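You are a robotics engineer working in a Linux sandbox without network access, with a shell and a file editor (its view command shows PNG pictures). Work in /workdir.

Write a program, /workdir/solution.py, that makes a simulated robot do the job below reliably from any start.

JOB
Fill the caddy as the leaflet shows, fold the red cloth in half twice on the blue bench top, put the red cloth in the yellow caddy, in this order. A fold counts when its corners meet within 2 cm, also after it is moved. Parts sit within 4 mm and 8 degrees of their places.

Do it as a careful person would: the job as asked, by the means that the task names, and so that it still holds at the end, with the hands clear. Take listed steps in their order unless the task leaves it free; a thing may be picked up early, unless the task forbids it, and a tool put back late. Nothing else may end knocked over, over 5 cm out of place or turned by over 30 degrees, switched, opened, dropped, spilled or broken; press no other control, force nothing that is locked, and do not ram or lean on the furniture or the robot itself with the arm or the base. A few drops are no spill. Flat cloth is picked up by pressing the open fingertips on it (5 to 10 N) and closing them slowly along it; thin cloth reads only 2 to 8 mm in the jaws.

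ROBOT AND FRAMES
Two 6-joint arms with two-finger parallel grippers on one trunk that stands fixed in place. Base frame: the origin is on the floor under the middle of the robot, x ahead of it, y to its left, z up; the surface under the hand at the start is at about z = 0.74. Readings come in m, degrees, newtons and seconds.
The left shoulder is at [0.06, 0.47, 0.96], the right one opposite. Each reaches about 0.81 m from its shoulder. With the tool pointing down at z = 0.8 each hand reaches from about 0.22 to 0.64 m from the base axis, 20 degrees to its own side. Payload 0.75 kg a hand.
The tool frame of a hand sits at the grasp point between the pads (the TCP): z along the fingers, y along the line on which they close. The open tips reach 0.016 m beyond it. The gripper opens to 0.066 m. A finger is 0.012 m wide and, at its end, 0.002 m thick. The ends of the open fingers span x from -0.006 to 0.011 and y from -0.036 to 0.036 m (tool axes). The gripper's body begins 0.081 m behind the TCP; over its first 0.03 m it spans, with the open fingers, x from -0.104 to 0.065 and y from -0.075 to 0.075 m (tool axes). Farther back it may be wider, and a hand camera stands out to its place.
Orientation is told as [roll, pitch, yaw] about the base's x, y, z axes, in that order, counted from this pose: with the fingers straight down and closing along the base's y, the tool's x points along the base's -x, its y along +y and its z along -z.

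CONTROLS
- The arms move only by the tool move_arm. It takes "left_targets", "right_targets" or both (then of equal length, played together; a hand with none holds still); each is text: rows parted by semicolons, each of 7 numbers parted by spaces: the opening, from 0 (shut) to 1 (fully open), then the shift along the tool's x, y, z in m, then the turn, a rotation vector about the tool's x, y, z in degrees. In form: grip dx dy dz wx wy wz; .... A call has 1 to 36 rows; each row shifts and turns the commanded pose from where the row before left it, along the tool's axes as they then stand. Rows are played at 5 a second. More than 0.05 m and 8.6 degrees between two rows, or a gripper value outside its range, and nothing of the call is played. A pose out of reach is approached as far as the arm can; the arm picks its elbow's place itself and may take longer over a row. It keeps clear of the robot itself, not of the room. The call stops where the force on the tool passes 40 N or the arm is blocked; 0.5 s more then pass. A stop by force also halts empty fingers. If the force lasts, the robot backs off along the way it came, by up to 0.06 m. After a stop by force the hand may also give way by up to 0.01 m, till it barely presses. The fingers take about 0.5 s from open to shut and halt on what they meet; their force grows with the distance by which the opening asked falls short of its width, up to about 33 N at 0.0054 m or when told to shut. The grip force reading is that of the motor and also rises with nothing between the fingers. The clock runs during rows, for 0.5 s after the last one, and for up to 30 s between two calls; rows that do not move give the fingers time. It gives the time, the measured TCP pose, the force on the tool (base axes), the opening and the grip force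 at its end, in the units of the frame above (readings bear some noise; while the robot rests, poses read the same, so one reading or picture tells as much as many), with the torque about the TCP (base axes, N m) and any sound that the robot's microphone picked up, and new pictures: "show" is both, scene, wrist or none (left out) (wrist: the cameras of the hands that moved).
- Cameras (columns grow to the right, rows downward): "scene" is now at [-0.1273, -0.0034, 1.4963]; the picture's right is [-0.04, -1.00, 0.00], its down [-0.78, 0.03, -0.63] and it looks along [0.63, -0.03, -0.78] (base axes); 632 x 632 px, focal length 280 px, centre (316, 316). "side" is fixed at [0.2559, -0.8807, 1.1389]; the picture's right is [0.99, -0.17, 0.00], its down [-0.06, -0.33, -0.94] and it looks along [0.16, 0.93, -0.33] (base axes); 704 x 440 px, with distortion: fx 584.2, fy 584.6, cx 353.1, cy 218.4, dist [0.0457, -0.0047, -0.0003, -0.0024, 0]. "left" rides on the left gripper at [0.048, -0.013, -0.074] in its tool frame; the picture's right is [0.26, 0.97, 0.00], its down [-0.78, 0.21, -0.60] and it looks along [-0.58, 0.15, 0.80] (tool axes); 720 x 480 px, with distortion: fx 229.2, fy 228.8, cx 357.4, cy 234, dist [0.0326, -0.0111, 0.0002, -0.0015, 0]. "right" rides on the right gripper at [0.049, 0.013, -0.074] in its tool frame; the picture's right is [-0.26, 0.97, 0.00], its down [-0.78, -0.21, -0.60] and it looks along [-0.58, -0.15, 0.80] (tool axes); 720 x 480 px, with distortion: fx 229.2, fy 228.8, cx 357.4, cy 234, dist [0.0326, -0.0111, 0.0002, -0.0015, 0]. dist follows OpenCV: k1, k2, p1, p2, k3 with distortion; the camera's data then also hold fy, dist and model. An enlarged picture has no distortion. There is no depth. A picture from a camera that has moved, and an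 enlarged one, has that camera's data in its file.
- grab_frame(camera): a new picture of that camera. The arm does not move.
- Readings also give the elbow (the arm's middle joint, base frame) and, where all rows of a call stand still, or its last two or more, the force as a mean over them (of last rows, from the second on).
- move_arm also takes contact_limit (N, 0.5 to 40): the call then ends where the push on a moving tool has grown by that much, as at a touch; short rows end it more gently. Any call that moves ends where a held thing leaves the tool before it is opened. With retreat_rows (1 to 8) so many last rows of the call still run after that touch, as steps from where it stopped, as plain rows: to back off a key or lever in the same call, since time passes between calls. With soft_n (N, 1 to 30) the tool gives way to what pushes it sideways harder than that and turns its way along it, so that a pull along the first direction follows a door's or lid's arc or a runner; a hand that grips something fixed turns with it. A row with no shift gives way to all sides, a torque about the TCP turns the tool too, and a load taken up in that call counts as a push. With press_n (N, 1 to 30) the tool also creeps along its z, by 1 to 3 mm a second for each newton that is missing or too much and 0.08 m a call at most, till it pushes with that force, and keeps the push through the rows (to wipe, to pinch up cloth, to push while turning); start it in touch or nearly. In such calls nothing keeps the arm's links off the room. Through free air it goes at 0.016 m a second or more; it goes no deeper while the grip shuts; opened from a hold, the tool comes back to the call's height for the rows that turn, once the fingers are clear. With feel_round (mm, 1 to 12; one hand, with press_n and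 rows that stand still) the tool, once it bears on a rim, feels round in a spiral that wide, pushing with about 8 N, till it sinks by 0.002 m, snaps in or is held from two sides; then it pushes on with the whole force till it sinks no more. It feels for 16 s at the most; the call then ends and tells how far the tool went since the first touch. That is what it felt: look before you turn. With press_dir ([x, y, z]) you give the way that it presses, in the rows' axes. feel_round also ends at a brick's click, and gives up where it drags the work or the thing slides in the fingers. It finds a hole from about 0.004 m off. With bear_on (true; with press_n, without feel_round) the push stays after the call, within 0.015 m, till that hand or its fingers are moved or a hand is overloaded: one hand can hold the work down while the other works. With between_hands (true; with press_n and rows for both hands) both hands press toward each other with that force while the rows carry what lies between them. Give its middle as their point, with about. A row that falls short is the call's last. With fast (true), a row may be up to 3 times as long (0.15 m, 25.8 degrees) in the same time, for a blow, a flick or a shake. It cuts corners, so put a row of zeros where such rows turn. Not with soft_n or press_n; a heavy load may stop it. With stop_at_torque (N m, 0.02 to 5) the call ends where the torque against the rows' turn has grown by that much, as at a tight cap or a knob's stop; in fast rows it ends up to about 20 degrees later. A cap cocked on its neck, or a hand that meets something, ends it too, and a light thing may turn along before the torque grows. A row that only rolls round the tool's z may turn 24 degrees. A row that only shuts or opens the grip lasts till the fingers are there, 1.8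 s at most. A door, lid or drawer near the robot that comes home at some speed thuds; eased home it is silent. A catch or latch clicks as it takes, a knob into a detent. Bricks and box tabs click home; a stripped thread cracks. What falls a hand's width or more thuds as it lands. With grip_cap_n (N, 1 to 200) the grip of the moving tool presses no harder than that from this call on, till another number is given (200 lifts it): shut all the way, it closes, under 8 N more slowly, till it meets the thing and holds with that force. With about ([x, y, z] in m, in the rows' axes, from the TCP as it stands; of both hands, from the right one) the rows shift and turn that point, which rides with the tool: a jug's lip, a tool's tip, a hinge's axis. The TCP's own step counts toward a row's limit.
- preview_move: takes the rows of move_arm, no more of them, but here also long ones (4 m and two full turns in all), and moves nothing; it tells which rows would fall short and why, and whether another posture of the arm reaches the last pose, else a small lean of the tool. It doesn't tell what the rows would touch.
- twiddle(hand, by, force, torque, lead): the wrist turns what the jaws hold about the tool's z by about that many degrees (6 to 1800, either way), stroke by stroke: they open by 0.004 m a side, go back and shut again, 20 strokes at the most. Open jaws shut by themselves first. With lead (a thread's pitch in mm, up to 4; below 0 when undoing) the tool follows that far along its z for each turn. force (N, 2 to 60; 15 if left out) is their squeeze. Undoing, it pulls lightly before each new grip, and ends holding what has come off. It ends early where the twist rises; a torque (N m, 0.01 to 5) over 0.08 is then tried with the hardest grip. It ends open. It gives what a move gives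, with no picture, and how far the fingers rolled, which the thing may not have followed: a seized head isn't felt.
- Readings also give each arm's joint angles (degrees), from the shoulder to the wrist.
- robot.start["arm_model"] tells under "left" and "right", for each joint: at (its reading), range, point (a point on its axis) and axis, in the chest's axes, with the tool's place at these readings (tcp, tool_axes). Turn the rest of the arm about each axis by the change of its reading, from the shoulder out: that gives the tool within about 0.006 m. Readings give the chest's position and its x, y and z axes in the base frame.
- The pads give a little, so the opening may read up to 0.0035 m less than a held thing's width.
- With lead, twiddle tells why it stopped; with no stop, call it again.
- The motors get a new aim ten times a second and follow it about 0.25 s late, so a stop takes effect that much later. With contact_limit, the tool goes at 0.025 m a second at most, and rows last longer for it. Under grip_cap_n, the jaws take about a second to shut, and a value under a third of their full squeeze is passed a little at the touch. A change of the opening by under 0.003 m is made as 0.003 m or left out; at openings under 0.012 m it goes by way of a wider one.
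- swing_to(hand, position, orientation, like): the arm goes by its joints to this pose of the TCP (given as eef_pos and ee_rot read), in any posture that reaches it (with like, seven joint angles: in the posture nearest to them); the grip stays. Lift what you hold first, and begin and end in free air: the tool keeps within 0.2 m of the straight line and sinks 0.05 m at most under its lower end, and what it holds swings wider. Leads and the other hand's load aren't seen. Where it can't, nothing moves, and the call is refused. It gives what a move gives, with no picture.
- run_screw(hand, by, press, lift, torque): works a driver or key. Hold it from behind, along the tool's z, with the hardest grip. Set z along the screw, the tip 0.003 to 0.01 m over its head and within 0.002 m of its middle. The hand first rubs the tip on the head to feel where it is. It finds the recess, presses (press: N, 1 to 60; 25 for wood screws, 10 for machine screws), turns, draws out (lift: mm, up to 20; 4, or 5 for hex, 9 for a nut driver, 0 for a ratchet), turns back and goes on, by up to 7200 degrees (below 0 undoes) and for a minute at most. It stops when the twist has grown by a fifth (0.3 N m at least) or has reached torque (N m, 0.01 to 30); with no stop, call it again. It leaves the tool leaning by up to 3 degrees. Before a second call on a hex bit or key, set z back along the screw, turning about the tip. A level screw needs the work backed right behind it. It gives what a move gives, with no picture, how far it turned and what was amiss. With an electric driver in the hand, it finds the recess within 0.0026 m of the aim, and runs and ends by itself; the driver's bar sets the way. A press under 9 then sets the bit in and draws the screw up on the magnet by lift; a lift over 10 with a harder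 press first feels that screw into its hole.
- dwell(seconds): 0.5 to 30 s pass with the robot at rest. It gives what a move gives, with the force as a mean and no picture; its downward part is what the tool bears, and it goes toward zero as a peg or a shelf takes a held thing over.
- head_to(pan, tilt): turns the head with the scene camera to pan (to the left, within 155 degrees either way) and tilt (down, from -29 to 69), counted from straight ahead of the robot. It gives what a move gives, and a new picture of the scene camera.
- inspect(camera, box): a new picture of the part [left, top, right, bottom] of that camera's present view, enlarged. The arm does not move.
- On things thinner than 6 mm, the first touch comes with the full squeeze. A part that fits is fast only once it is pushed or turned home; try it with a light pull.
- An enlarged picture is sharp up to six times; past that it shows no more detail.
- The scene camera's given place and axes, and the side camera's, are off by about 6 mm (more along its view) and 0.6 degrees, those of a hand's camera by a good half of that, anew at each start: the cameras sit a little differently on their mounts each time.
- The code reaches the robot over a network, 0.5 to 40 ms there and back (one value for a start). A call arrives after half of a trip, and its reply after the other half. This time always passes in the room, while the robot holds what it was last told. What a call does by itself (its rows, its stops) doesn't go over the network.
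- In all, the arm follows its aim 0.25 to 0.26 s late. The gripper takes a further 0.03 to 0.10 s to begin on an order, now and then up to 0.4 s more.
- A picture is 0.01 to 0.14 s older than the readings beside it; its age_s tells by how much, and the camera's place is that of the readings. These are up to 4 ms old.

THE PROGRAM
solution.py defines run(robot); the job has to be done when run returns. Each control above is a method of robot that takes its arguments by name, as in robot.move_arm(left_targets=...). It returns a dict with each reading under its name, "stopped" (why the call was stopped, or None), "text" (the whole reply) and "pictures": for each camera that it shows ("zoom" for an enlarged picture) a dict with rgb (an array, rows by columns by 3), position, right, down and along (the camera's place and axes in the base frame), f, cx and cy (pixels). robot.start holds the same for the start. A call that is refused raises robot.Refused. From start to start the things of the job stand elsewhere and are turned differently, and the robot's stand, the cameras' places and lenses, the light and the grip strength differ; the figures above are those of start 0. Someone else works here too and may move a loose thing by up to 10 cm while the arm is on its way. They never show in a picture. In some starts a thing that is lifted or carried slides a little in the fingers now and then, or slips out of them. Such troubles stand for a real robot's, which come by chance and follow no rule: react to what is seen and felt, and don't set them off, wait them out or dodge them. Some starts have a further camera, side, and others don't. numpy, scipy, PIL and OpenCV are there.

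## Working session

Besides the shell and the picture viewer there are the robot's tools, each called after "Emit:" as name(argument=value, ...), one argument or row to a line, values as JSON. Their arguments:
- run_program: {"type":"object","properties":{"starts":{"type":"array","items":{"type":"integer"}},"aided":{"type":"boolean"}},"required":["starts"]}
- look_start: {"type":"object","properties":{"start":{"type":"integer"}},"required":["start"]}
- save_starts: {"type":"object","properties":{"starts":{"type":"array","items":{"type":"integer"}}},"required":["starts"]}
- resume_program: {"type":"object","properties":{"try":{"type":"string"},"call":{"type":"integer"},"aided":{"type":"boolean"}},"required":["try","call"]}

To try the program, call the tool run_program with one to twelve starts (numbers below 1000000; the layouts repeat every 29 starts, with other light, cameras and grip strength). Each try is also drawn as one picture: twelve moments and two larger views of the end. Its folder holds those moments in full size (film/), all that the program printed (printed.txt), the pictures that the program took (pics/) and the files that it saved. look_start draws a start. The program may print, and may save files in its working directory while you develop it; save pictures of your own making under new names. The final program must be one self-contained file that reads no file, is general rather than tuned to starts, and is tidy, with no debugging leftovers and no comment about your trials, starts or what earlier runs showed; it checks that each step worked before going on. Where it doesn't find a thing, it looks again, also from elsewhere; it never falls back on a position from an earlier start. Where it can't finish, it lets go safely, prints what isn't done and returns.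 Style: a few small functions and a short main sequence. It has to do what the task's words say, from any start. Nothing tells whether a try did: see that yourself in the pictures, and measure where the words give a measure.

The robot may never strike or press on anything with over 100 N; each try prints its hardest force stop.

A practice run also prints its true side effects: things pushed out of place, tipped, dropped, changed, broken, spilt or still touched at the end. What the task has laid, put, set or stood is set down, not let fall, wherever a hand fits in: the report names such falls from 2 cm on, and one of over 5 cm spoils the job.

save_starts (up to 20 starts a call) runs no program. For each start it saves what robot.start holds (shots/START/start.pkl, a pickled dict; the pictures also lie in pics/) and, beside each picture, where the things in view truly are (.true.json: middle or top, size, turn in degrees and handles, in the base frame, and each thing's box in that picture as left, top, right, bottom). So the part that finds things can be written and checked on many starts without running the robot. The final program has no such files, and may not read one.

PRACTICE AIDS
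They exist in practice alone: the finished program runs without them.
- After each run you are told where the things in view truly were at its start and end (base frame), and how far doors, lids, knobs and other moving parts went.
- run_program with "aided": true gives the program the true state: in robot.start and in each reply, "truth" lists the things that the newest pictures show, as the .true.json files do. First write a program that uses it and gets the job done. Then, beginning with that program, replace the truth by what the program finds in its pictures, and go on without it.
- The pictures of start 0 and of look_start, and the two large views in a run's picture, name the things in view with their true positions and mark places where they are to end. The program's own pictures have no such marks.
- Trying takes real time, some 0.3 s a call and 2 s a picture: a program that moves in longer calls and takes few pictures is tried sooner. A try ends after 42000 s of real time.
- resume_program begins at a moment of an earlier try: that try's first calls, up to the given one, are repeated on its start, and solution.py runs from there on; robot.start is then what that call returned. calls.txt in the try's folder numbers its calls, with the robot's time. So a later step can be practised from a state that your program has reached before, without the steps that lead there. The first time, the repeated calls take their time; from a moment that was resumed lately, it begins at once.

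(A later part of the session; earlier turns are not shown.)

```bash
cd /workdir && cat src/c_arm.py
```

```text
# ---------------------------------------------------------------- the arms

JOINTS = [0, 1, 3, 4, 5, 6]
STRETCH = 0.588                     # the wrist's greatest working distance from the shoulder
STIFFNESS = np.array([43, 150, 130, 10, 37, 10])   # of the joints, N m per radian
WRIST = 0.2                         # from the wrist to the TCP


class Arm:
    """One arm. It learns how the true hand differs from the readings and makes up for friction."""

    def __init__(self, cell, side):
        self.cell, self.side = cell, side
        model, chest = cell.reply["arm_model"][side], np.array(cell.reply["chest position"])
        self.pivots = np.array(model["point"])[JOINTS] + chest
        self.axes = unit(np.array(model["axis"])[JOINTS])
        self.zero = rad(model["at"])[JOINTS]
        self.limits = rad(model["range"])[JOINTS]
        self.rest = frame(Rotation.from_matrix(np.transpose(model["tool_axes"])).as_matrix(), model["tcp"] + chest)
        self.shoulder = self.pivots[1]
        self.aim = self.read()
        self.mount = inv(self.aim) @ cell.lenses[side].told
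        # Errors: six joint offsets, the camera's mount, and the arm's place in the scene camera's frame.
        self.errors = np.zeros(16)
        self.doubt = np.diag(np.square([0.01, 0.012, 0.02, 0.04, 0.03, 0.04, *MOUNT_SPREAD, 0.008, 0.008, 0.002, 0.01]))
        self.leaning = np.zeros(6)  # the way each joint moved last
        self.stopped = False
        self.grip = 1.0
        self.held = None            # the pose of a held part in the tool's frame

    def reading(self, name):
        return self.cell.reply[f"{self.side}_{name}"]

    def read(self):
        axes = Rotation.from_euler("xyz", self.reading("ee_rot"), degrees=True).as_matrix()
        return frame(axes @ DOWN, self.reading("eef_pos"))

    def chain(self, angles):
        """The tool's pose at these joint angles, and its Jacobian."""
        pose, pivots, axes = np.eye(4), [], []
        for pivot, axis, spin in zip(self.pivots, self.axes, turn(self.axes * (angles - self.zero)[:, None])):
            pivots.append(apply(pose, pivot))
            axes.append(pose[:3, :3] @ axis)
            pose = pose @ frame(spin, pivot - spin @ pivot)
        pose = pose @ self.rest
        return pose, np.c_[np.cross(axes, pose[:3, 3] - pivots), axes].T

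    def solve(self, goal, angles):
        """Joint angles near the given ones that reach the goal, or come within a centimetre of it."""
        for damping in np.repeat([1e-6, 1e-3], 30):
            pose, jacobian = self.chain(angles)
            miss = gap(pose, goal)
            if norm(miss) < 2e-5:
                return angles
            step = np.linalg.solve(jacobian.T @ jacobian + damping * np.eye(6), jacobian.T @ miss)
            angles = angles + step * min(1, 0.3 / norm(step))
        if norm(miss) > 0.01:
            raise Trouble(f"the {self.side} hand can't reach {goal[:3, 3].round(2)}")
        return angles

    def angles(self):
        return self.solve(self.read(), rad(self.reading("joint angles"))[JOINTS])

    def stand(self, errors):
        return frame(turn(UP * errors[15]), errors[12:15] + self.shoulder) @ frame(origin=-self.shoulder)

    def hand(self, angles=None, errors=None):
        """The true pose of the tool."""
        errors = self.errors if errors is None else errors
        return self.stand(errors) @ self.chain((self.angles() if angles is None else angles) + errors[:6])[0]

    def tip(self):
        return (self.hand() @ TIP)[:3, 3]

    def eye(self, angles=None, errors=None):
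        """The true pose of the hand's camera."""
        return self.hand(angles, errors) @ self.mount @ nudge((self.errors if errors is None else errors)[6:12])

    def motors(self, goal, near):
        """The joint readings at which the tool truly is at the goal."""
        return self.solve(inv(self.stand(self.errors)) @ goal, near + self.errors[:6]) - self.errors[:6]

    def learn(self, mismatch, noise):
        """Update the errors so that a measurement's mismatch shrinks (a Kalman step)."""
        miss, slope = slopes(mismatch, self.errors)
        gain = self.doubt @ slope.T @ inv(slope @ self.doubt @ slope.T + noise)
        self.errors = self.errors - gain @ miss
        self.doubt = self.doubt - gain @ slope @ self.doubt + np.diag([1e-6] * 6 + [0] * 10)

    def learn_eye(self, eye, information):
        angles = self.angles()
        self.learn(lambda errors: twist(inv(eye) @ self.eye(angles, errors)),
                   inv(information + np.eye(6)) + np.diag(np.repeat([0.0008, 0.0025], 3) ** 2))

    def lag(self, angles, leaning):
        """How far the joints rest from their aims, by weight and by friction."""
        lever = norm(self.chain(angles)[0][:2, 3] - self.shoulder[:2]) - 0.05 * abs(np.sin(angles[[1, 2, 4]].sum()))
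        sag = np.array([0, 2.8 * lever, 0.35, 0, 0, 0])
        return rad(sag - leaning * np.array([0.13, 0.15 + 1.8 * lever, 0.55, 0.2, 0.3, 0.25]))

    def bearing(self, point):
        return heading(point - self.shoulder)

    def stretch(self, pose):
        return norm(pose[:3, 3] - WRIST * pose[:3, 2] - self.shoulder)

    def reaches(self, pose):
        return self.stretch(pose) <= STRETCH

    def bend(self, pose):
        """The sine of the angle by which the tool points below the forearm; near 0 the wrist would spin."""
        wrist = pose[:3, 3] - WRIST * pose[:3, 2] - self.shoulder
        slope = np.arcsin(wrist[2] / norm(wrist)) - np.arccos(min(norm(wrist) / 0.6, 1))
        return unit(wrist[:2]) @ pose[:2, 2] * np.sin(slope) - pose[2, 2] * np.cos(slope)

    def least_tilt(self, point):
        """The least lean from straight down with which the tool reaches a point (inf: it can't)."""
        return next((tilt for tilt in rad(np.arange(0, 71, 2))
                     if self.reaches(tool_pose(point, self.bearing(point), tilt))), np.inf)

    def raised(self, pose, height):
        """A pose lifted by some height, and drawn toward the shoulder as far as the arm needs."""
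        pose = shifted(pose, UP * height)
        while not self.reaches(pose):
            pose = shifted(pose, -0.005 * along(self.bearing(pose[:3, 3])))
        return pose

    def eased(self, pose):
        """A pose leaned about its fingertips as far as the arm needs to reach it."""
        axis = unit(np.cross(pose[:3, 2], pose[:3, 3] - self.shoulder))
        for angle in rad(np.arange(70)):
            if self.reaches(leaned(pose, axis * angle)):
                return leaned(pose, axis * angle)
        raise Trouble(f"the {self.side} hand can't reach {pose[:3, 3].round(2)}")

    def aims(self, path):
        """The poses to command so that the tool truly follows a path."""
        angles = self.angles()
        bias = 0 if self.stopped else angles - self.solve(self.aim, angles) - self.lag(angles, self.leaning)
        aims = []
        for pose in path:
            ahead = self.motors(pose, angles)
            self.leaning = np.where(np.abs(ahead - angles) > rad(0.04), np.sign(ahead - angles), self.leaning)
            angles = ahead
            aims.append(self.chain(angles - self.lag(angles, self.leaning) - bias)[0])
        return aims

    def move(self, *goals, **options):
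        return self.cell.move({self: goals}, **options)

    def settle(self, goal, within=0.002, tries=4):
        for _ in range(tries):
            if norm(gap(self.hand(), goal) * np.repeat([1, 0.1], 3)) < within:
                break
            self.move(goal)

    def jaws(self, *openings, **options):
        """Work the fingers, one row for each opening, while the tool stays."""
        return self.cell.play({self: [(self.aim, opening) for opening in openings]}, **options)

    def loaded(self, aim, force):
        """The aim with which the soft joints push by a further force."""
        angles = self.solve(aim, self.angles())
        return self.chain(angles + force @ self.chain(angles)[1][:3] / STIFFNESS)[0]

    def press(self, pose, newtons, way=-UP):
        """Bear on the bench with the fingertips of a pose, learning where it is. Gives the aim without the push."""
        for _ in range(5):
            self.settle(shifted(pose, -way * 0.012), 0.003)
            self.move(pose, step=0.004)
            light = self.aim
            self.touched=self.hand() #DEV
            self.cell.play({self: [(self.loaded(light, way * newtons * share), self.grip) for share in (0.4, 0.7, 1, 1)]})
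            angles, miss = self.angles(), (self.hand() - pose) @ TIP
            print('felt',way[1:],mm(miss[:3,3]),self.reading('force')) #DEV
            self.learn(lambda errors: way @ ((self.hand(angles, errors) - pose) @ TIP)[:3, 3:], [[0.001 ** 2]])
            if abs(way @ miss[:3, 3]) < 0.0025:
                return light
            self.cell.play({self: [(light, self.grip)]})
        raise Trouble(f"the {self.side} hand doesn't find the bench")

    def creep(self, point, shift):
        """Shift a point of the tool by a few millimetres, without reversing the shoulder or elbow.
        Gives the shift that is due."""
        angles = self.angles()
        pose, jacobian = self.chain(angles + self.errors[:6])
        lever = jacobian[:3] + np.cross(jacobian[3:].T, pose[:3, :3] @ point).T
        step = np.linalg.solve(jacobian, [0, 0, shift[2], 0, 0, 0])
        onward = np.where(np.isin(range(6), (1, 2)) & (step * self.leaning < 0), 0, step)
        if 0.4 * shift[2] ** 2 < lever[2] @ onward * shift[2] < 2 * shift[2] ** 2:
            step = onward
        sideways = lever[:2, [0, 4]]
        step[[0, 4]] += np.linalg.solve(sideways.T @ sideways + 0.005 * np.eye(2), sideways.T @ (shift - lever @ step)[:2])
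        before, self.leaning = self.leaning, np.where(np.abs(step) > rad(0.03), np.sign(step), self.leaning)
        slack = 0.8 * (self.lag(angles, before) - self.lag(angles, self.leaning))
        self.cell.play({self: [(self.chain(self.solve(self.aim, angles) + step + slack)[0], self.grip)]})
        return lever @ step

    def posture(self, goal):
        """The joint readings for a pose, with the elbow up and all joints within their ranges."""
        side = 1 if self.side == "left" else -1
        bearing = self.bearing(goal[:3, 3])
        spin = (bearing - heading(goal[:3, 1]) + 1.5 * np.pi) % (2 * np.pi) - np.pi
        angles = self.motors(goal, np.array([-side * bearing, 0.4, 1.3, 0, 1.2, -side * spin]))
        if np.any(np.abs(angles - self.limits.mean(1)) > np.diff(self.limits)[:, 0] / 2 - rad(4)):
            raise Trouble(f"the {self.side} arm has no posture for {goal[:3, 3].round(2)}")
        return angles

    def swing(self, goal):
        """Go through free air to a pose, by the joints; this also tells the arm's aim anew."""
        angles = self.posture(goal)
        self.leaning = np.sign(angles - self.angles())
        aim = self.chain(angles - self.lag(angles, self.leaning))[0]
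        euler = Rotation.from_matrix(aim[:3, :3] @ DOWN).as_euler("xyz", degrees=True)
        try:
            self.cell.call("swing_to", hand=self.side, position=aim[:3, 3].tolist(), orientation=euler.tolist(),
                           like=np.insert(np.degrees(angles), 2, 0).tolist())
            self.aim, self.stopped = aim, False
        except self.cell.robot.Refused:
            self.carry(goal)

    def carry(self, goal):
        """Go gently to a pose by the joints, never below the lower end."""
        start, end = self.angles(), self.posture(goal)
        count = int(np.abs(end - start).max() / rad(5)) + 2
        path = [self.hand(angles) for angles in np.linspace(start, end, count)]
        low = min(path[0][2, 3], goal[2, 3])
        self.move(*(shifted(pose, UP * max(0, low - pose[2, 3])) for pose in path[1:]))

    def park(self):
        side = 1 if self.side == "left" else -1
        aside = tool_pose((0.27, 0.62 * side, 1.08), rad(35 * side))
        if norm(gap(self.hand(), aside)[:3]) > 0.05:
            self.swing(aside)

    def look(self, points=None):
        """A picture of the hand's camera, enlarged on the points if any are given."""
        view = self.cell.picture(self.side, self.eye(), points)
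        view.pose = self.eye()
        return view

    def sight_fingers(self):
        """Learn how the camera sits, from the open fingers in its picture. Tells whether they were seen clearly."""
        x, information, met = fit_fingers(self.look(), self.mount)
        print('fingers',self.side,met.mean().round(2),(x*U).round(1)) #DEV
        if met.mean() > 0.7:
            self.learn(lambda errors: errors[6:12] - x, inv(information + np.eye(6)) + np.diag(np.square(MOUNT_SPREAD / 6)))
        return met.mean() > 0.7

    def sight(self, points=None, least=80):
        """Measure the camera's pose on the caddy, and learn from it if at least so many edges are met."""
        view, caddy, fresh = self.look(points), self.cell.caddy, self.doubt[3:6, 3:6].trace() > 1e-3
        if fresh:
            spins = turn(rad(list(itertools.product(range(-8, 9), range(-8, 9), range(-6, 7, 2)))))
            seen = best_overlap(view, np.array([view.pose @ frame(s) @ inv(view.pose) @ caddy for s in spins]))
            view.pose = caddy @ inv(seen) @ view.pose
        eye, information, met = fit_caddy(view, caddy)
        print('calib',self.side,met.sum(),(gap(view.pose,eye)*U).round(1)) #DEV
        if met.sum() >= least and (fresh or norm(gap(view.pose, eye)[:3]) < 0.025):
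            self.learn_eye(eye, information)


def short_rows(rows):
    """Each arm's list of (pose, opening), with long steps cut into those that a call allows."""
    short, aims = {arm: [] for arm in rows}, [arm.aim for arm in rows]
    for row in zip(*rows.values()):
        steps = [gap(aim, pose) for aim, (pose, _) in zip(aims, row)]
        parts = 1 + int(max(max(norm(step[:3]) / 0.049, norm(step[3:]) / rad(8.4)) for step in steps))
        for arm, aim, (pose, opening) in zip(rows, aims, row):
            short[arm] += [(blend(aim, pose, (i + 1) / parts), opening) for i in range(parts)]
        aims = [pose for pose, _ in row]
    return short


def row_text(aim, rows):
    steps = [twist(inv(a) @ b) * np.repeat([1, 180 / np.pi], 3) for a, b in itertools.pairwise([aim, *(pose for pose, _ in rows)])]
    return ";".join(" ".join(f"{value:.5f}" for value in [opening, *step]) for step, (_, opening) in zip(steps, rows))


class Cell:
    """The robot and what it knows of the bench."""

    def __init__(self, robot):
        self.robot, self.reply = robot, robot.start
        self.lenses = {name: View(picture) for name, picture in robot.start["pictures"].items()}
        self.left, self.right = self.arms = [Arm(self, side) for side in ("left", "right")]
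        self.scene_error = np.eye(4)
        self.caddy = None           # its pose

    def call(self, control, **arguments):
        reply = getattr(self.robot, control)(**arguments)
        if "left_eef_pos" in reply:
            self.reply = reply
        return reply

    def picture(self, camera, pose, points):
        if points is None:
            return View(self.call("grab_frame", camera=camera)["pictures"][camera])
        self.lenses[camera].pose = pose
        return View(self.call("inspect", camera=camera, box=self.lenses[camera].box(points))["pictures"]["zoom"])

    def scene(self, points=None):
        """A picture of the scene camera, enlarged on the points if any are given."""
        view = self.picture("scene", self.scene_error @ self.lenses["scene"].told, points)
        view.pose = self.scene_error @ view.told
        return view

    def clear(self):
        """Take the empty hands out of the scene camera's view."""
        for arm in self.arms:
            if arm.grip > 0:
                arm.park()

    def turn_head(self, pan):
        """Turn the scene camera, which keeps the error of its mount. Gives its picture."""
        before, view = self.lenses["scene"].told, View(self.call("head_to", pan=pan, tilt=50)["pictures"]["scene"])
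        self.scene_error = view.told @ inv(before) @ self.scene_error @ before @ inv(view.told)
        self.lenses["scene"], view.pose = view, self.scene_error @ view.told
        return view

    def play(self, rows, **options):
        """Command each arm's list of (pose, opening). Cloth that gathers in the fingers can end a call
        as if it had left them; then the rest is played anew."""
        for _ in range(20):
            rows = short_rows(rows)
            count = min(36, *map(len, rows.values()))
            reply = self.call("move_arm", **options,
                              **{f"{arm.side}_targets": row_text(arm.aim, rows[arm][:count]) for arm in rows})
            stop = reply["stopped"]
            for arm in rows:
                aim, arm.grip = rows[arm][count - 1]
                arm.aim, arm.stopped = arm.read() if stop else aim, bool(stop)
            if stop and ("left the tool" not in stop or any(arm.held is not None for arm in rows)):
                raise Trouble(stop)
            done = min(int(re.search(r"\d+", stop)[0]), count) - 1 if stop else count
            rows = {arm: todo[done:] for arm, todo in rows.items()}
            if not all(rows.values()):
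                return
        raise Trouble("the cloth keeps slipping")

    def move(self, goals, step=0.035, **options):
        """Take arms together along straight lines through their lists of true poses."""
        paths, starts = {arm: [] for arm in goals}, [arm.hand() for arm in goals]
        for ends in zip(*goals.values()):
            steps = [gap(a, b) for a, b in zip(starts, ends)]
            parts = 1 + int(max(max(norm(s[:3]) / step, norm(s[3:]) / rad(7)) for s in steps))
            for arm, a, b in zip(goals, starts, ends):
                paths[arm] += [blend(a, b, (i + 1) / parts) for i in range(parts)]
            starts = ends
        return self.play({arm: [(aim, arm.grip) for aim in arm.aims(path)] for arm, path in paths.items()}, **options)


def caddy_corners(caddy, margin=0.0):
    return apply(caddy, list(itertools.product((-0.13 - margin, 0.13 + margin), (-0.124 - margin, 0.124 + margin), (0, RIM))))


def survey(cell):
    """Find the caddy, and level the scene camera on it."""
    cell.clear()
    for pan in (0, -20, 20):
        with contextlib.suppress(Trouble):
            seen = find_caddy(cell.scene(caddy_corners(spot_caddy(cell.turn_head(pan)), 0.05)))
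            cell.caddy = on_bench(seen[:3, 3], heading(seen[:, 0]))
            cell.scene_error = cell.caddy @ inv(seen) @ cell.scene_error
            return
    raise Trouble("the caddy isn't seen")


def calibrate(arm):
    """Look at the fingers, and at the caddy from several postures, to learn the arm's errors."""
    middle, mount_known = arm.cell.caddy[:3, 3], False
    bearing, distance = arm.bearing(middle), min(norm((middle - arm.shoulder)[:2]), 0.68)
    arm.jaws(1)
    for height, back, swerve, spin in ((0.28, 0.1, 0, 0), (0.2, 0.06, 0.12, -50), (0.2, 0.06, -0.12, 50), (0.24, 0.2, 0, 0)):
        point = on_bench(arm.shoulder + along(bearing + swerve) * (distance - back))[:3, 3] + UP * height
        tilt = max(min(np.arctan2(norm((middle - point)[:2]), height) - rad(25), rad(36)), arm.least_tilt(point))
        arm.swing(tool_pose(point, heading(middle - point), tilt) @ frame(turn(UP * rad(spin))))
        mount_known = mount_known or arm.sight_fingers()
        arm.sight(caddy_corners(arm.cell.caddy, 0.04) if arm.doubt[3:6, 3:6].trace() < 1e-3 else None)
```

```bash
cd /workdir && cat src/d_fill.py src/e_haul.py
```

```text
# ---------------------------------------------------------------- filling the caddy

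CARRY = 0.135                       # how far a part is lifted to pass over the others


def corners_round(part, pose, margin):
    reach = part.radius + margin
    return apply(pose, list(itertools.product((-reach, reach), (-reach, reach), (-0.01, part.height + 0.005))))


def seat(caddy, part):
    """A part's pose in its hole."""
    return caddy @ frame(origin=(*HOLES[part.name][:2], FLOOR))


def grasp(part, foot, yaw, tilt):
    return tool_pose(foot + UP * part.grip, yaw, tilt)


def work_area(cell):
    y = cell.caddy[1, 3]
    return np.array(list(itertools.product((0.2, 0.7), (y - 0.36, y + 0.5), (BENCH, BENCH + 0.12))))


def overview(cell):
    """A scene picture of the work area; if the caddy has been moved, it is found anew."""
    cell.clear()
    if abs(cell.reply["head pan, tilt"][0]) > 5:
        cell.turn_head(0)
    view, corners = cell.scene(work_area(cell)), caddy_corners(cell.caddy)
    eye, _, met = fit_caddy(view, cell.caddy, (0.003, 0.005))
    keep('over',view,cell.right,PARTS[0],T=dict(TRUTH),G=getattr(cell,'G',None)) #DEV
    print('over',met.sum(),np.abs(view.pixel(corners, eye) - view.pixel(corners)).max().round(1)) #DEV
    if met.sum() < 80 or np.abs(view.pixel(corners, eye) - view.pixel(corners)).max() > 3:
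        survey(cell)
        view = cell.scene(work_area(cell))
    return view


def lookouts(cell, view):
    """Pictures to search in, each with its camera: the scene's, then the hands' from above."""
    yield view, cell.scene
    for arm, y in ((cell.right, cell.caddy[1, 3]), (cell.left, cell.caddy[1, 3] + 0.35)):
        point = np.array([0.3, np.clip(y, arm.shoulder[1] - 0.4, arm.shoulder[1] + 0.4), 1.1])
        arm.swing(tool_pose(point, 0, rad(15)))
        yield arm.look(work_area(cell)), arm.look
        arm.park()


def seated(cell, part):
    """Whether a part's cap shows where it belongs, to one of the cameras."""
    goal = seat(cell.caddy, part)
    for _, camera in lookouts(cell, None):
        view = camera(corners_round(part, goal, 0.03))
        cover = coverage(view, colours(view) == part.cap, goal[None, :3, 3],
                         np.linspace(part.cap_foot + 0.003, part.height, 5), np.linspace(-0.6, 0.6, 5) * part.cap_radius)
        print('seated',part.name,cover,err(cell,part,goal)) #DEV
        if cover[0] > 0.18:
            return True
    return False


def locate(cell, view, part):
    """The pose of a standing part. In its stand a pen may lean; it is then taken as upright under its top."""
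    for view, camera in lookouts(cell, view):
        for guess in find_part(view, part):
            close = camera(corners_round(part, guess, 0.03))
            for lean in (0.003, 0.06):
                pose, share = fit_part(close, part, guess, (0.012, 0.012, 0.003, lean, lean))
                keep('cand',close,cell.right,part,fit=pose,G=getattr(cell,'G',None)) #DEV
                print('cand',part.name,lean,round(share,2),pose[:3,3],pose[:2,2]) #DEV
                if share > 0.47:
                    return frame(origin=apply(pose, UP * part.height) - UP * part.height)
    raise Trouble(f"the {part.name} isn't seen standing anywhere")


def awkwardness(arm, part, foot, yaw, tilt):
    """How awkward it is to hold a standing part in this way; inf if the arm can't."""
    pose = grasp(part, foot, yaw, tilt)
    swerve, stretch = np.arccos(np.cos(yaw - arm.bearing(foot))), arm.stretch(shifted(pose, UP * 0.04))
    bend = arm.bend(pose @ frame(origin=(0, 0, -0.055)))
    if swerve > rad(160) - 2 * tilt * (tilt > rad(20)) or not 0.2 + 0.25 * np.sin(tilt) < stretch <= STRETCH or bend < 0.12:
        return np.inf
    to_eye = unit(((pose @ arm.mount)[:3, 3] - foot)[:2])
    ways = [(seat(arm.cell.caddy, other)[:3, 3] - foot)[:2] for other in PARTS[:PARTS.index(part)]]
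    hidden = any(norm(way) < 0.055 and unit(way) @ to_eye > 0.7 for way in ways)
    strain = 10 * max(0, stretch - 0.555) + 2 * max(0, 0.35 - bend)
    return tilt + swerve * (0.05 + tilt) + strain + hidden


def plan(arm, part, start, goal, tilts):
    """The least awkward way to move a part between two points: (awkwardness, tilt, yaw to take, yaw to set down)."""
    yaws, ways = rad(np.arange(0, 360, 10)), []
    for tilt in rad(tilts):
        costs = np.array([[awkwardness(arm, part, foot, yaw, tilt) for yaw in yaws] for foot in (start, goal)])
        ways.append((costs.min(1).sum(), tilt, *yaws[costs.argmin(1)]))
    return min(ways)


def free_spots(cell, view):
    """Points of the bench and of the caddy's bay with nothing near them."""
    tones = colours(view)
    bench = np.array(list(itertools.product(np.arange(0.28, 0.56, 0.02), np.arange(-0.7, 0.3, 0.02), [BENCH])))
    bay = apply(cell.caddy, list(itertools.product((-0.09, -0.06, -0.03), (-0.08, -0.04, 0, 0.04, 0.08), [FLOOR])))
    round_them = [along(angle) * reach for angle in rad(np.arange(0, 360, 20)) for reach in (0.01, 0.022, 0.034)]
    return np.concatenate([spots[sample(np.float32(tones == colour), view.pixel(spots[:, None] + round_them)).min(1) > 0.5]
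                           for spots, colour in ((bench, "bench"), (bay, "yellow"))])


def choose_move(cell, spots, part, foot):
    """Arm, goal and way: into the hole if that can be done, else to a better place on the bench."""
    goal = seat(cell.caddy, part)
    for arm in (cell.right, cell.left):
        way = plan(arm, part, foot, goal[:3, 3], range(0, 31, 5))
        if way[0] < np.inf and (arm is cell.right or arm.stretch(grasp(part, goal[:3, 3], way[3], way[1])) < 0.56):
            return arm, goal, way
    top = UP * (part.grip + 0.04)
    arm = min(cell.arms, key=lambda arm: arm.least_tilt(foot + top) + (arm is cell.left) * 0.1)

    def by_way_of(spot):
        """The lean that the move to a spot needs, and how awkward it is to set down there and to take up again."""
        tilt, again = max(arm.least_tilt(at + top) for at in (foot, spot)), cell.right.least_tilt(spot + top)
        if tilt + again == np.inf:
            return np.inf, tilt
        return (min(awkwardness(arm, part, spot, arm.bearing(spot) + swerve, tilt) for swerve in (-0.5, 0, 0.5))
                + 2 * awkwardness(cell.right, part, spot, cell.right.bearing(spot), again)
                + 0.2 * norm(spot - foot) + 5 * max(0, 0.33 - spot[0])), tilt

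    costs, tilts = np.reshape([by_way_of(spot) for spot in spots], (-1, 2)).T
    for i in np.argsort(costs)[:np.isfinite(costs).sum()]:
        way = plan(arm, part, foot, spots[i], np.degrees(tilts[i]) + np.arange(0, 7, 2))
        if way[0] < np.inf:
            return arm, frame(origin=spots[i]), way
    raise Trouble(f"no arm can move the {part.name}")


def take(arm, part, pose, yaw, tilt):
    """Grip a standing part by its cap and lift it."""
    hover = grasp(part, pose[:3, 3], yaw, tilt) @ frame(origin=(0, 0, -0.055))
    arm.swing(arm.raised(hover, 0.06))
    arm.grip = 2 * part.cap_radius / 0.066 + 0.33
    arm.move(hover)
    view = arm.look(corners_round(part, pose, 0.025))
    seen, share = fit_part(view, part, pose, (0.015, 0.015, 0.009, 0.02, 0.02))
    if share < 0.55:
        seen, share = fit_part(view, part, pose, (0.027, 0.027, 0.012, 0.03, 0.03))
    keep('take',view,arm,part,fit=seen,guess=pose) #DEV
    print('take',part.name,arm.side,round(share,2),(gap(pose,seen)*U).round(1)) #DEV
    if share < 0.45:
        raise Trouble(f"the {part.name} is no longer there")
    goal = grasp(part, seen[:3, 3] + (seen[:3, 2] - UP) * part.grip, yaw, tilt) @ frame(origin=(-0.0015, 0, 0))
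    arm.move(goal @ frame(origin=(0, 0, -0.012)), step=0.02)
    arm.settle(goal, 0.0025, 3)
    arm.jaws(*np.arange(arm.grip - 0.07, (2 * part.cap_radius - 0.002) / 0.066, -0.055), 0, 0, grip_cap_n=25)
    say(arm,'shut',goal) #DEV
    if not 2 * part.cap_radius - 0.005 < arm.reading("finger_gap") < 2 * part.radius + 0.004:
        raise Trouble(f"the fingers missed the {part.name}")
    hand = arm.hand()
    arm.held = inv(hand) @ frame(pose[:3, :3], seen[:3, 3])
    arm.move(shifted(hand, UP * 0.034), arm.raised(hand, CARRY), step=0.015)


def sight_held(arm, part, sightings, points=()):
    """Measure how the part lies in the fingers, in a picture that also holds the points.
    Reflections and edges behind it can mislead, so the sighting nearest to the others counts."""
    hand = arm.hand()
    view = arm.look([*corners_round(part, hand @ arm.held, 0.02), *points])
    pose, share = fit_part(view, part, hand @ arm.held, (0.004, 0.004, 0.004, 0.03, 0.03))
    slid, more = fit_part(view, part, hand @ arm.held, (0.008, 0.008, 0.02, 0.25, 0.25))
    print('held',TRUTH.get(N[part.name],{}).get('tilt'),round(share,2),round(more,2),(twist(inv(hand@arm.held)@pose)*U).round(1),(twist(inv(hand@arm.held)@slid)*U).round(1),'foot',(apply(inv(hand),pose[:3,3])*1e3).round(1),'cap',(apply(inv(hand)@pose,UP*part.grip)*1e3).round(1)) #DEV
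    keep('held',view,arm,part,fit=pose,guess=hand@arm.held) #DEV
    if max(share, more) < 0.45:
        raise Trouble(f"the {part.name} isn't seen in the fingers")
    if more > share + 0.12:
        sightings.clear()
        pose = slid
    sightings.insert(0, inv(hand) @ pose)
    arm.held = min(sightings, key=lambda held: sum(norm((held - other)[:3, 3]) for other in sightings))
    return view


def sight_hole(arm, part, goal, sightings):
    """Look at the held part over the caddy. Gives its seat as the arm would go to it, if enough of the caddy shows."""
    caddy = arm.cell.caddy
    view = sight_held(arm, part, sightings, corners_round(part, seat(caddy, part), 0.04)[::2] + UP * RIM)
    eye, _, met = fit_caddy(view, caddy)
    print('hole',met.sum(),(gap(view.pose,eye)*U).round(1),((seat(view.pose @ inv(eye) @ caddy, part)-goal)[:3,3]*1e3).round(1)) #DEV
    return seat(view.pose @ inv(eye) @ caddy, part) if met.sum() >= 20 else goal


def upright(arm, goal, yaw):
    """The tool's pose, at about that yaw, that stands the held part on the goal."""
    pose = goal @ inv(arm.held)
    return goal @ frame(turn(UP * (yaw + np.pi / 2 - heading(pose[:, 1])))) @ inv(arm.held)


def lower(arm, goal, mouth):
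    """Lower the held part's foot to the goal, or till it meets something; it is brought dead on line
    at the height of the hole's mouth. Gives the height that is left."""
    lagging, foot = 0, (arm.hand() @ arm.held)[:3, 3]
    for _ in range(40):
        miss, height = goal[:3, 3] - foot, foot[2] - goal[2, 3]
        if height < 0.001 or lagging > 0.0045:
            break
        inside = height < mouth - 0.005
        off_line = 0 < height - mouth < 0.005 and norm(miss[:2]) > 0.0006 and lagging < 0.002
        drop = min(height, 0.005) if inside else 0 if off_line else 0.002
        due = foot + arm.creep(arm.held[:3, 3], np.r_[miss[:2] * (0 if inside else 0.8), -drop])
        foot = (arm.hand() @ arm.held)[:3, 3]
        lagging = max(0, 0.9 * lagging + foot[2] - due[2])
        print('  low',((foot-goal[:3,3])*1e3).round(1),drop,round(lagging*1e3,1),arm.reading('force')) #DEV
    return foot[2] - goal[2, 3]


def let_go(arm, room):
    """Open by so much and withdraw."""
    arm.jaws(*np.minimum((np.r_[0.003, 0.007, room] + arm.reading("finger_gap")) / 0.066, 1))
    arm.held, hand = None, arm.hand()
    arm.move(arm.raised(hand, 0.035), arm.raised(hand, 0.09), step=0.015)


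def feel_in(arm, goal):
    """Feel round for the hole with a part that bears on its rim. Gives the height that is left."""
    arm.cell.call("move_arm", **{f"{arm.side}_targets": "0 0 0 0 0 0 0; 0 0 0 0 0 0 0"},
                  press_n=5, feel_round=4, press_dir=(-arm.hand()[2, :3]).tolist())
    arm.aim, arm.stopped = arm.read(), True
    return (arm.hand() @ arm.held - goal)[2, 3]


def insert(arm, part, yaw):
    """Put the held part into its hole."""
    goal, mouth = seat(arm.cell.caddy, part), RIM - FLOOR
    arm.carry(arm.raised(upright(arm, goal, yaw), CARRY))
    for attempt in range(4):
        sightings = [arm.held]
        for height in (0.055, 0.035 - 0.004 * attempt, 0.012):
            arm.move(arm.raised(upright(arm, goal, yaw), mouth + height), step=0.015)
            goal = sight_hole(arm, part, goal, sightings)
        left = lower(arm, goal, mouth)
        print('left',part.name,round(left*1e3,1)) #DEV
        if left > 0.012:
            left = feel_in(arm, goal)
            print('felt-in',part.name,round(left*1e3,1)) #DEV
        if left < 0.012:
            return let_go(arm, 0.011)
        arm.move(arm.raised(arm.hand(), 0.03), step=0.01)
    raise Trouble(f"the {part.name} doesn't go into its hole")


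def stand(arm, part, goal, yaw):
    """Stand the held part on the bench."""
    arm.carry(arm.raised(upright(arm, goal, yaw), CARRY))
    sightings = [arm.held]
    for height in (0.06, 0.03):
        arm.move(arm.raised(upright(arm, goal, yaw), height), step=0.015)
        with contextlib.suppress(Trouble):
            sight_held(arm, part, sightings)
    arm.move(shifted(upright(arm, goal, yaw), UP * 0.014), step=0.015)
    lower(arm, frame(origin=(*(arm.hand() @ arm.held)[:2, 3], goal[2, 3] - 0.02)), -1)
    if TRUTH: arm.cell.scene(corners_round(part,goal,.03)); print('stood',part.name,err(arm.cell,part,goal)) #DEV
    let_go(arm, 0.028)


def recover(arm, part, spots):
    """After a mishap: stand what the hand still holds on a free spot, and withdraw."""
    with contextlib.suppress(Trouble):
        if arm.held is not None and arm.reading("finger_gap") > 0.008:
            hand = arm.hand()
            arm.move(arm.raised(hand, 0.034), arm.raised(hand, 0.08), step=0.015)
            for spot in sorted(spots, key=lambda spot: norm(spot - hand[:3, 3])):
                if arm.reaches(shifted(upright(arm, frame(origin=spot), arm.bearing(spot)), UP * 0.04)):
                    return stand(arm, part, frame(origin=spot), arm.bearing(spot))
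    if arm.held is not None and arm.reading("finger_gap") > 0.008:
        raise Trouble(f"the {part.name} can't be put down")
    let_go(arm, 0.015)


def stow(cell, part):
    """Bring a part into its hole, by way of the bench where no one grip reaches both places."""
    view = overview(cell)
    for _ in range(7):
        spots, pose = free_spots(cell, view), locate(cell, view, part)
        print('loc',part.name,pose[:3,3],err(cell,part,pose)) #DEV
        arm, goal, (_, tilt, yaw, end_yaw) = choose_move(cell, spots, part, pose[:3, 3])
        print('plan',arm.side,goal[:3,3],np.degrees([tilt,yaw,end_yaw]).round()) #DEV
        direct = np.allclose(goal, seat(cell.caddy, part))
        try:
            take(arm, part, pose, yaw, tilt)
            insert(arm, part, end_yaw) if direct else stand(arm, part, goal, end_yaw)
        except Trouble as trouble:
            print(f"{trouble}; trying again")
            recover(arm, part, spots)
            direct = False
        view = overview(cell)
        if direct and seated(cell, part):
            return
        cell.clear()
    raise Trouble(f"the {part.name} isn't in its hole")


def fill(cell):
    for part in PARTS:
        stow(cell, part)


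# ---------------------------------------------------------------- sliding the caddy

BERTH = on_bench((0.4, -0.16))      # where the left hand reaches the caddy's bay, clear of the parts
PIVOT = frame(origin=(0.06, 0, 0))  # the filled caddy turns most readily about this point
WALL_GRIPS = np.array([             # in the caddy's frame; none leans over the parts
    tip_pose((x, y, 0.013 + 0.008 * np.sin(tilt)), yaw, tilt)
    for xs, ys, yaws, tilts in [([-0.128], (-0.08, 0, 0.06), (90, -90), (0, 15, 30)),
                                ((-0.085, -0.04), (-0.122, 0.122), [0], (0, 15, 30)),
                                ([-0.04], (-0.122, 0.122), [180], [0]), ([-0.08], (-0.122, 0.122), [180], (0, 15))]
    for x, y, yaw, tilt in itertools.product(xs, ys, rad(yaws), rad(tilts))])


def find_clutter(cell):
    """Points of the bench that something other than the filled caddy covers."""
    view = overview(cell)
    covered = np.float32(colours(view) != "bench")
    own = [caddy_corners(cell.caddy, 0.008), *(corners_round(part, seat(cell.caddy, part), 0.005) for part in PARTS)]
    for points in own:
        cv2.fillConvexPoly(covered, cv2.convexHull(view.pixel(points).astype(np.int32)), 0)
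    points = np.array(list(itertools.product(np.arange(0.18, 0.76, 0.01), np.arange(-0.8, 0.3, 0.01), [BENCH])))
    return points[sample(cv2.blur(covered, (5, 5)), view.pixel(points)[None])[0] > 0.6]


def routes(start, goal):
    """Ways for the caddy, as poses a short step apart: its pivot goes by a third place, and it turns on the way."""
    (first, last), yaw = ((pose @ PIVOT)[:2, 3] for pose in (start, goal)), heading(start[:, 0])
    spin = heading((inv(start) @ goal)[:, 0])
    places = [first, last, *itertools.product((0.42, 0.46, 0.5), (min(first[1], last[1]) - 0.04, (first[1] + last[1]) / 2))]
    spins = [spin] if abs(spin) < rad(140) else [spin, spin - 2 * np.pi * np.sign(spin)]
    for spin, via, share in itertools.product(spins, places, (0, 0.5, 1)):
        stops, steps = np.array([[*first, yaw], [*via, yaw + spin * share], [*last, yaw + spin]]), []
        for a, b in itertools.pairwise(stops):
            steps += list(np.linspace(a, b, int(np.ceil(norm((b - a) / [0.02, 0.02, rad(7)]))), endpoint=False))
        yield np.array([on_bench(step, step[2]) @ inv(PIVOT) for step in steps + [stops[-1]]])


def grip_costs(arm, route):
    """For each step of a route and each wall grip: how hard it wrings the fingers; inf where the arm can't follow."""
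    hands = route[:, None] @ WALL_GRIPS
    points, wrists = hands[..., :3, 3], hands[..., :3, 3] - WRIST * hands[..., :3, 2]
    stretch, outward = norm(wrists - arm.shoulder, axis=-1), unit((wrists - arm.shoulder)[..., :2])
    lean, spin = ((hands[..., :2, 2] * outward).sum(-1), np.cross(hands[..., :3, 1], UP)[..., :2])
    fine = ((0.22 + 0.5 * lean < stretch) & (stretch < 0.575) & ((spin * outward).sum(-1) > np.cos(rad(150)))
            & (np.minimum(points, (points + wrists) / 2)[..., 0] > 0.29))
    weights = apply_each(route, np.array([[[0.04, 0, 0]]]))[0, :, 0]
    shifts, turns = np.diff(weights, axis=0), np.diff(np.unwrap([heading(pose[:, 0]) for pose in route]))
    lengths = np.hypot(norm(shifts, axis=1), 0.1 * turns)[:, None]
    torques = 0.1 ** 2 * turns[:, None] + np.cross(weights[1:, None] - points[1:], shifts[:, None])[..., 2]
    return np.where(fine[1:] & fine[:-1], lengths * (1 + np.abs(lean[1:]) + (torques / lengths / 0.08) ** 4), np.inf)


def plan_haul(arm, route, clutter):
    """The cost of a route with its best grips, the first of these, and the part of the route that it serves."""
    totals, lasts = np.zeros(len(WALL_GRIPS)), np.zeros(len(WALL_GRIPS), int)
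    for costs in grip_costs(arm, route)[::-1]:
        change = totals > totals.min() + 0.5
        totals, lasts = costs + np.where(change, totals.min() + 0.5, totals), np.where(change, 1, lasts + 1)
    swept = (np.abs(apply_each(inv(route), clutter[None])[0, ..., :2]) < 0.145).all(-1).any(0)
    return totals.min() + 0.05 * swept.sum(), WALL_GRIPS[totals.argmin()], route[:lasts[totals.argmin()] + 1]


def haul(cell, goal):
    """Slide the caddy to a pose by its wall."""
    arm, clutter = cell.right, find_clutter(cell)
    for _ in range(8):
        if norm(gap(cell.caddy, goal) / np.repeat([0.02, rad(10)], 3)) < 1:
            return
        cost, grip, route = min((plan_haul(arm, route, clutter) for route in routes(cell.caddy, goal)), key=lambda plan: plan[0])
        print('haul',round(cost,2),len(route),grip[:3,3],np.degrees([heading(grip[:,1])-np.pi/2,np.arccos(-grip[2,2])]).round(),route[-1][:2,3],round(np.degrees(heading(route[-1][:,0])))) #DEV
        if cost == np.inf:
            break
        try:
            slide_by_wall(arm, route @ grip)
        except Trouble as trouble:
            print(f"{trouble}; trying again")
        arm.jaws(0.2, 0.3)
        arm.move(arm.raised(arm.hand(), 0.04), arm.raised(arm.hand(), 0.15), step=0.02)
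        survey(cell)
        caddy_truth(cell,route[-1]) #DEV
    raise Trouble("the caddy doesn't slide to its place")


def slide_by_wall(arm, hands):
    """Pinch the caddy's wall with the first of these poses and go slowly through the others, bearing some weight."""
    arm.swing(arm.raised(hands[0], 0.16))
    arm.jaws(0.3)
    arm.sight(least=40)
    arm.move(arm.raised(hands[0], 0.04))
    arm.settle(arm.raised(hands[0], 0.025), 0.003)
    arm.move(hands[0], step=0.008)
    arm.jaws(0.22, 0.16, 0.1, 0, 0, grip_cap_n=200)
    say(arm,'wall',hands[0]) #DEV
    if not 0.002 < arm.reading("finger_gap") < 0.009:
        raise Trouble("the fingers missed the caddy's wall")
    arm.move(*(shifted(blend(a, b, share), UP * 0.004) for a, b in itertools.pairwise(hands) for share in (1 / 3, 2 / 3, 1)))
    say(arm,'hauled',hands[-1]) #DEV
```

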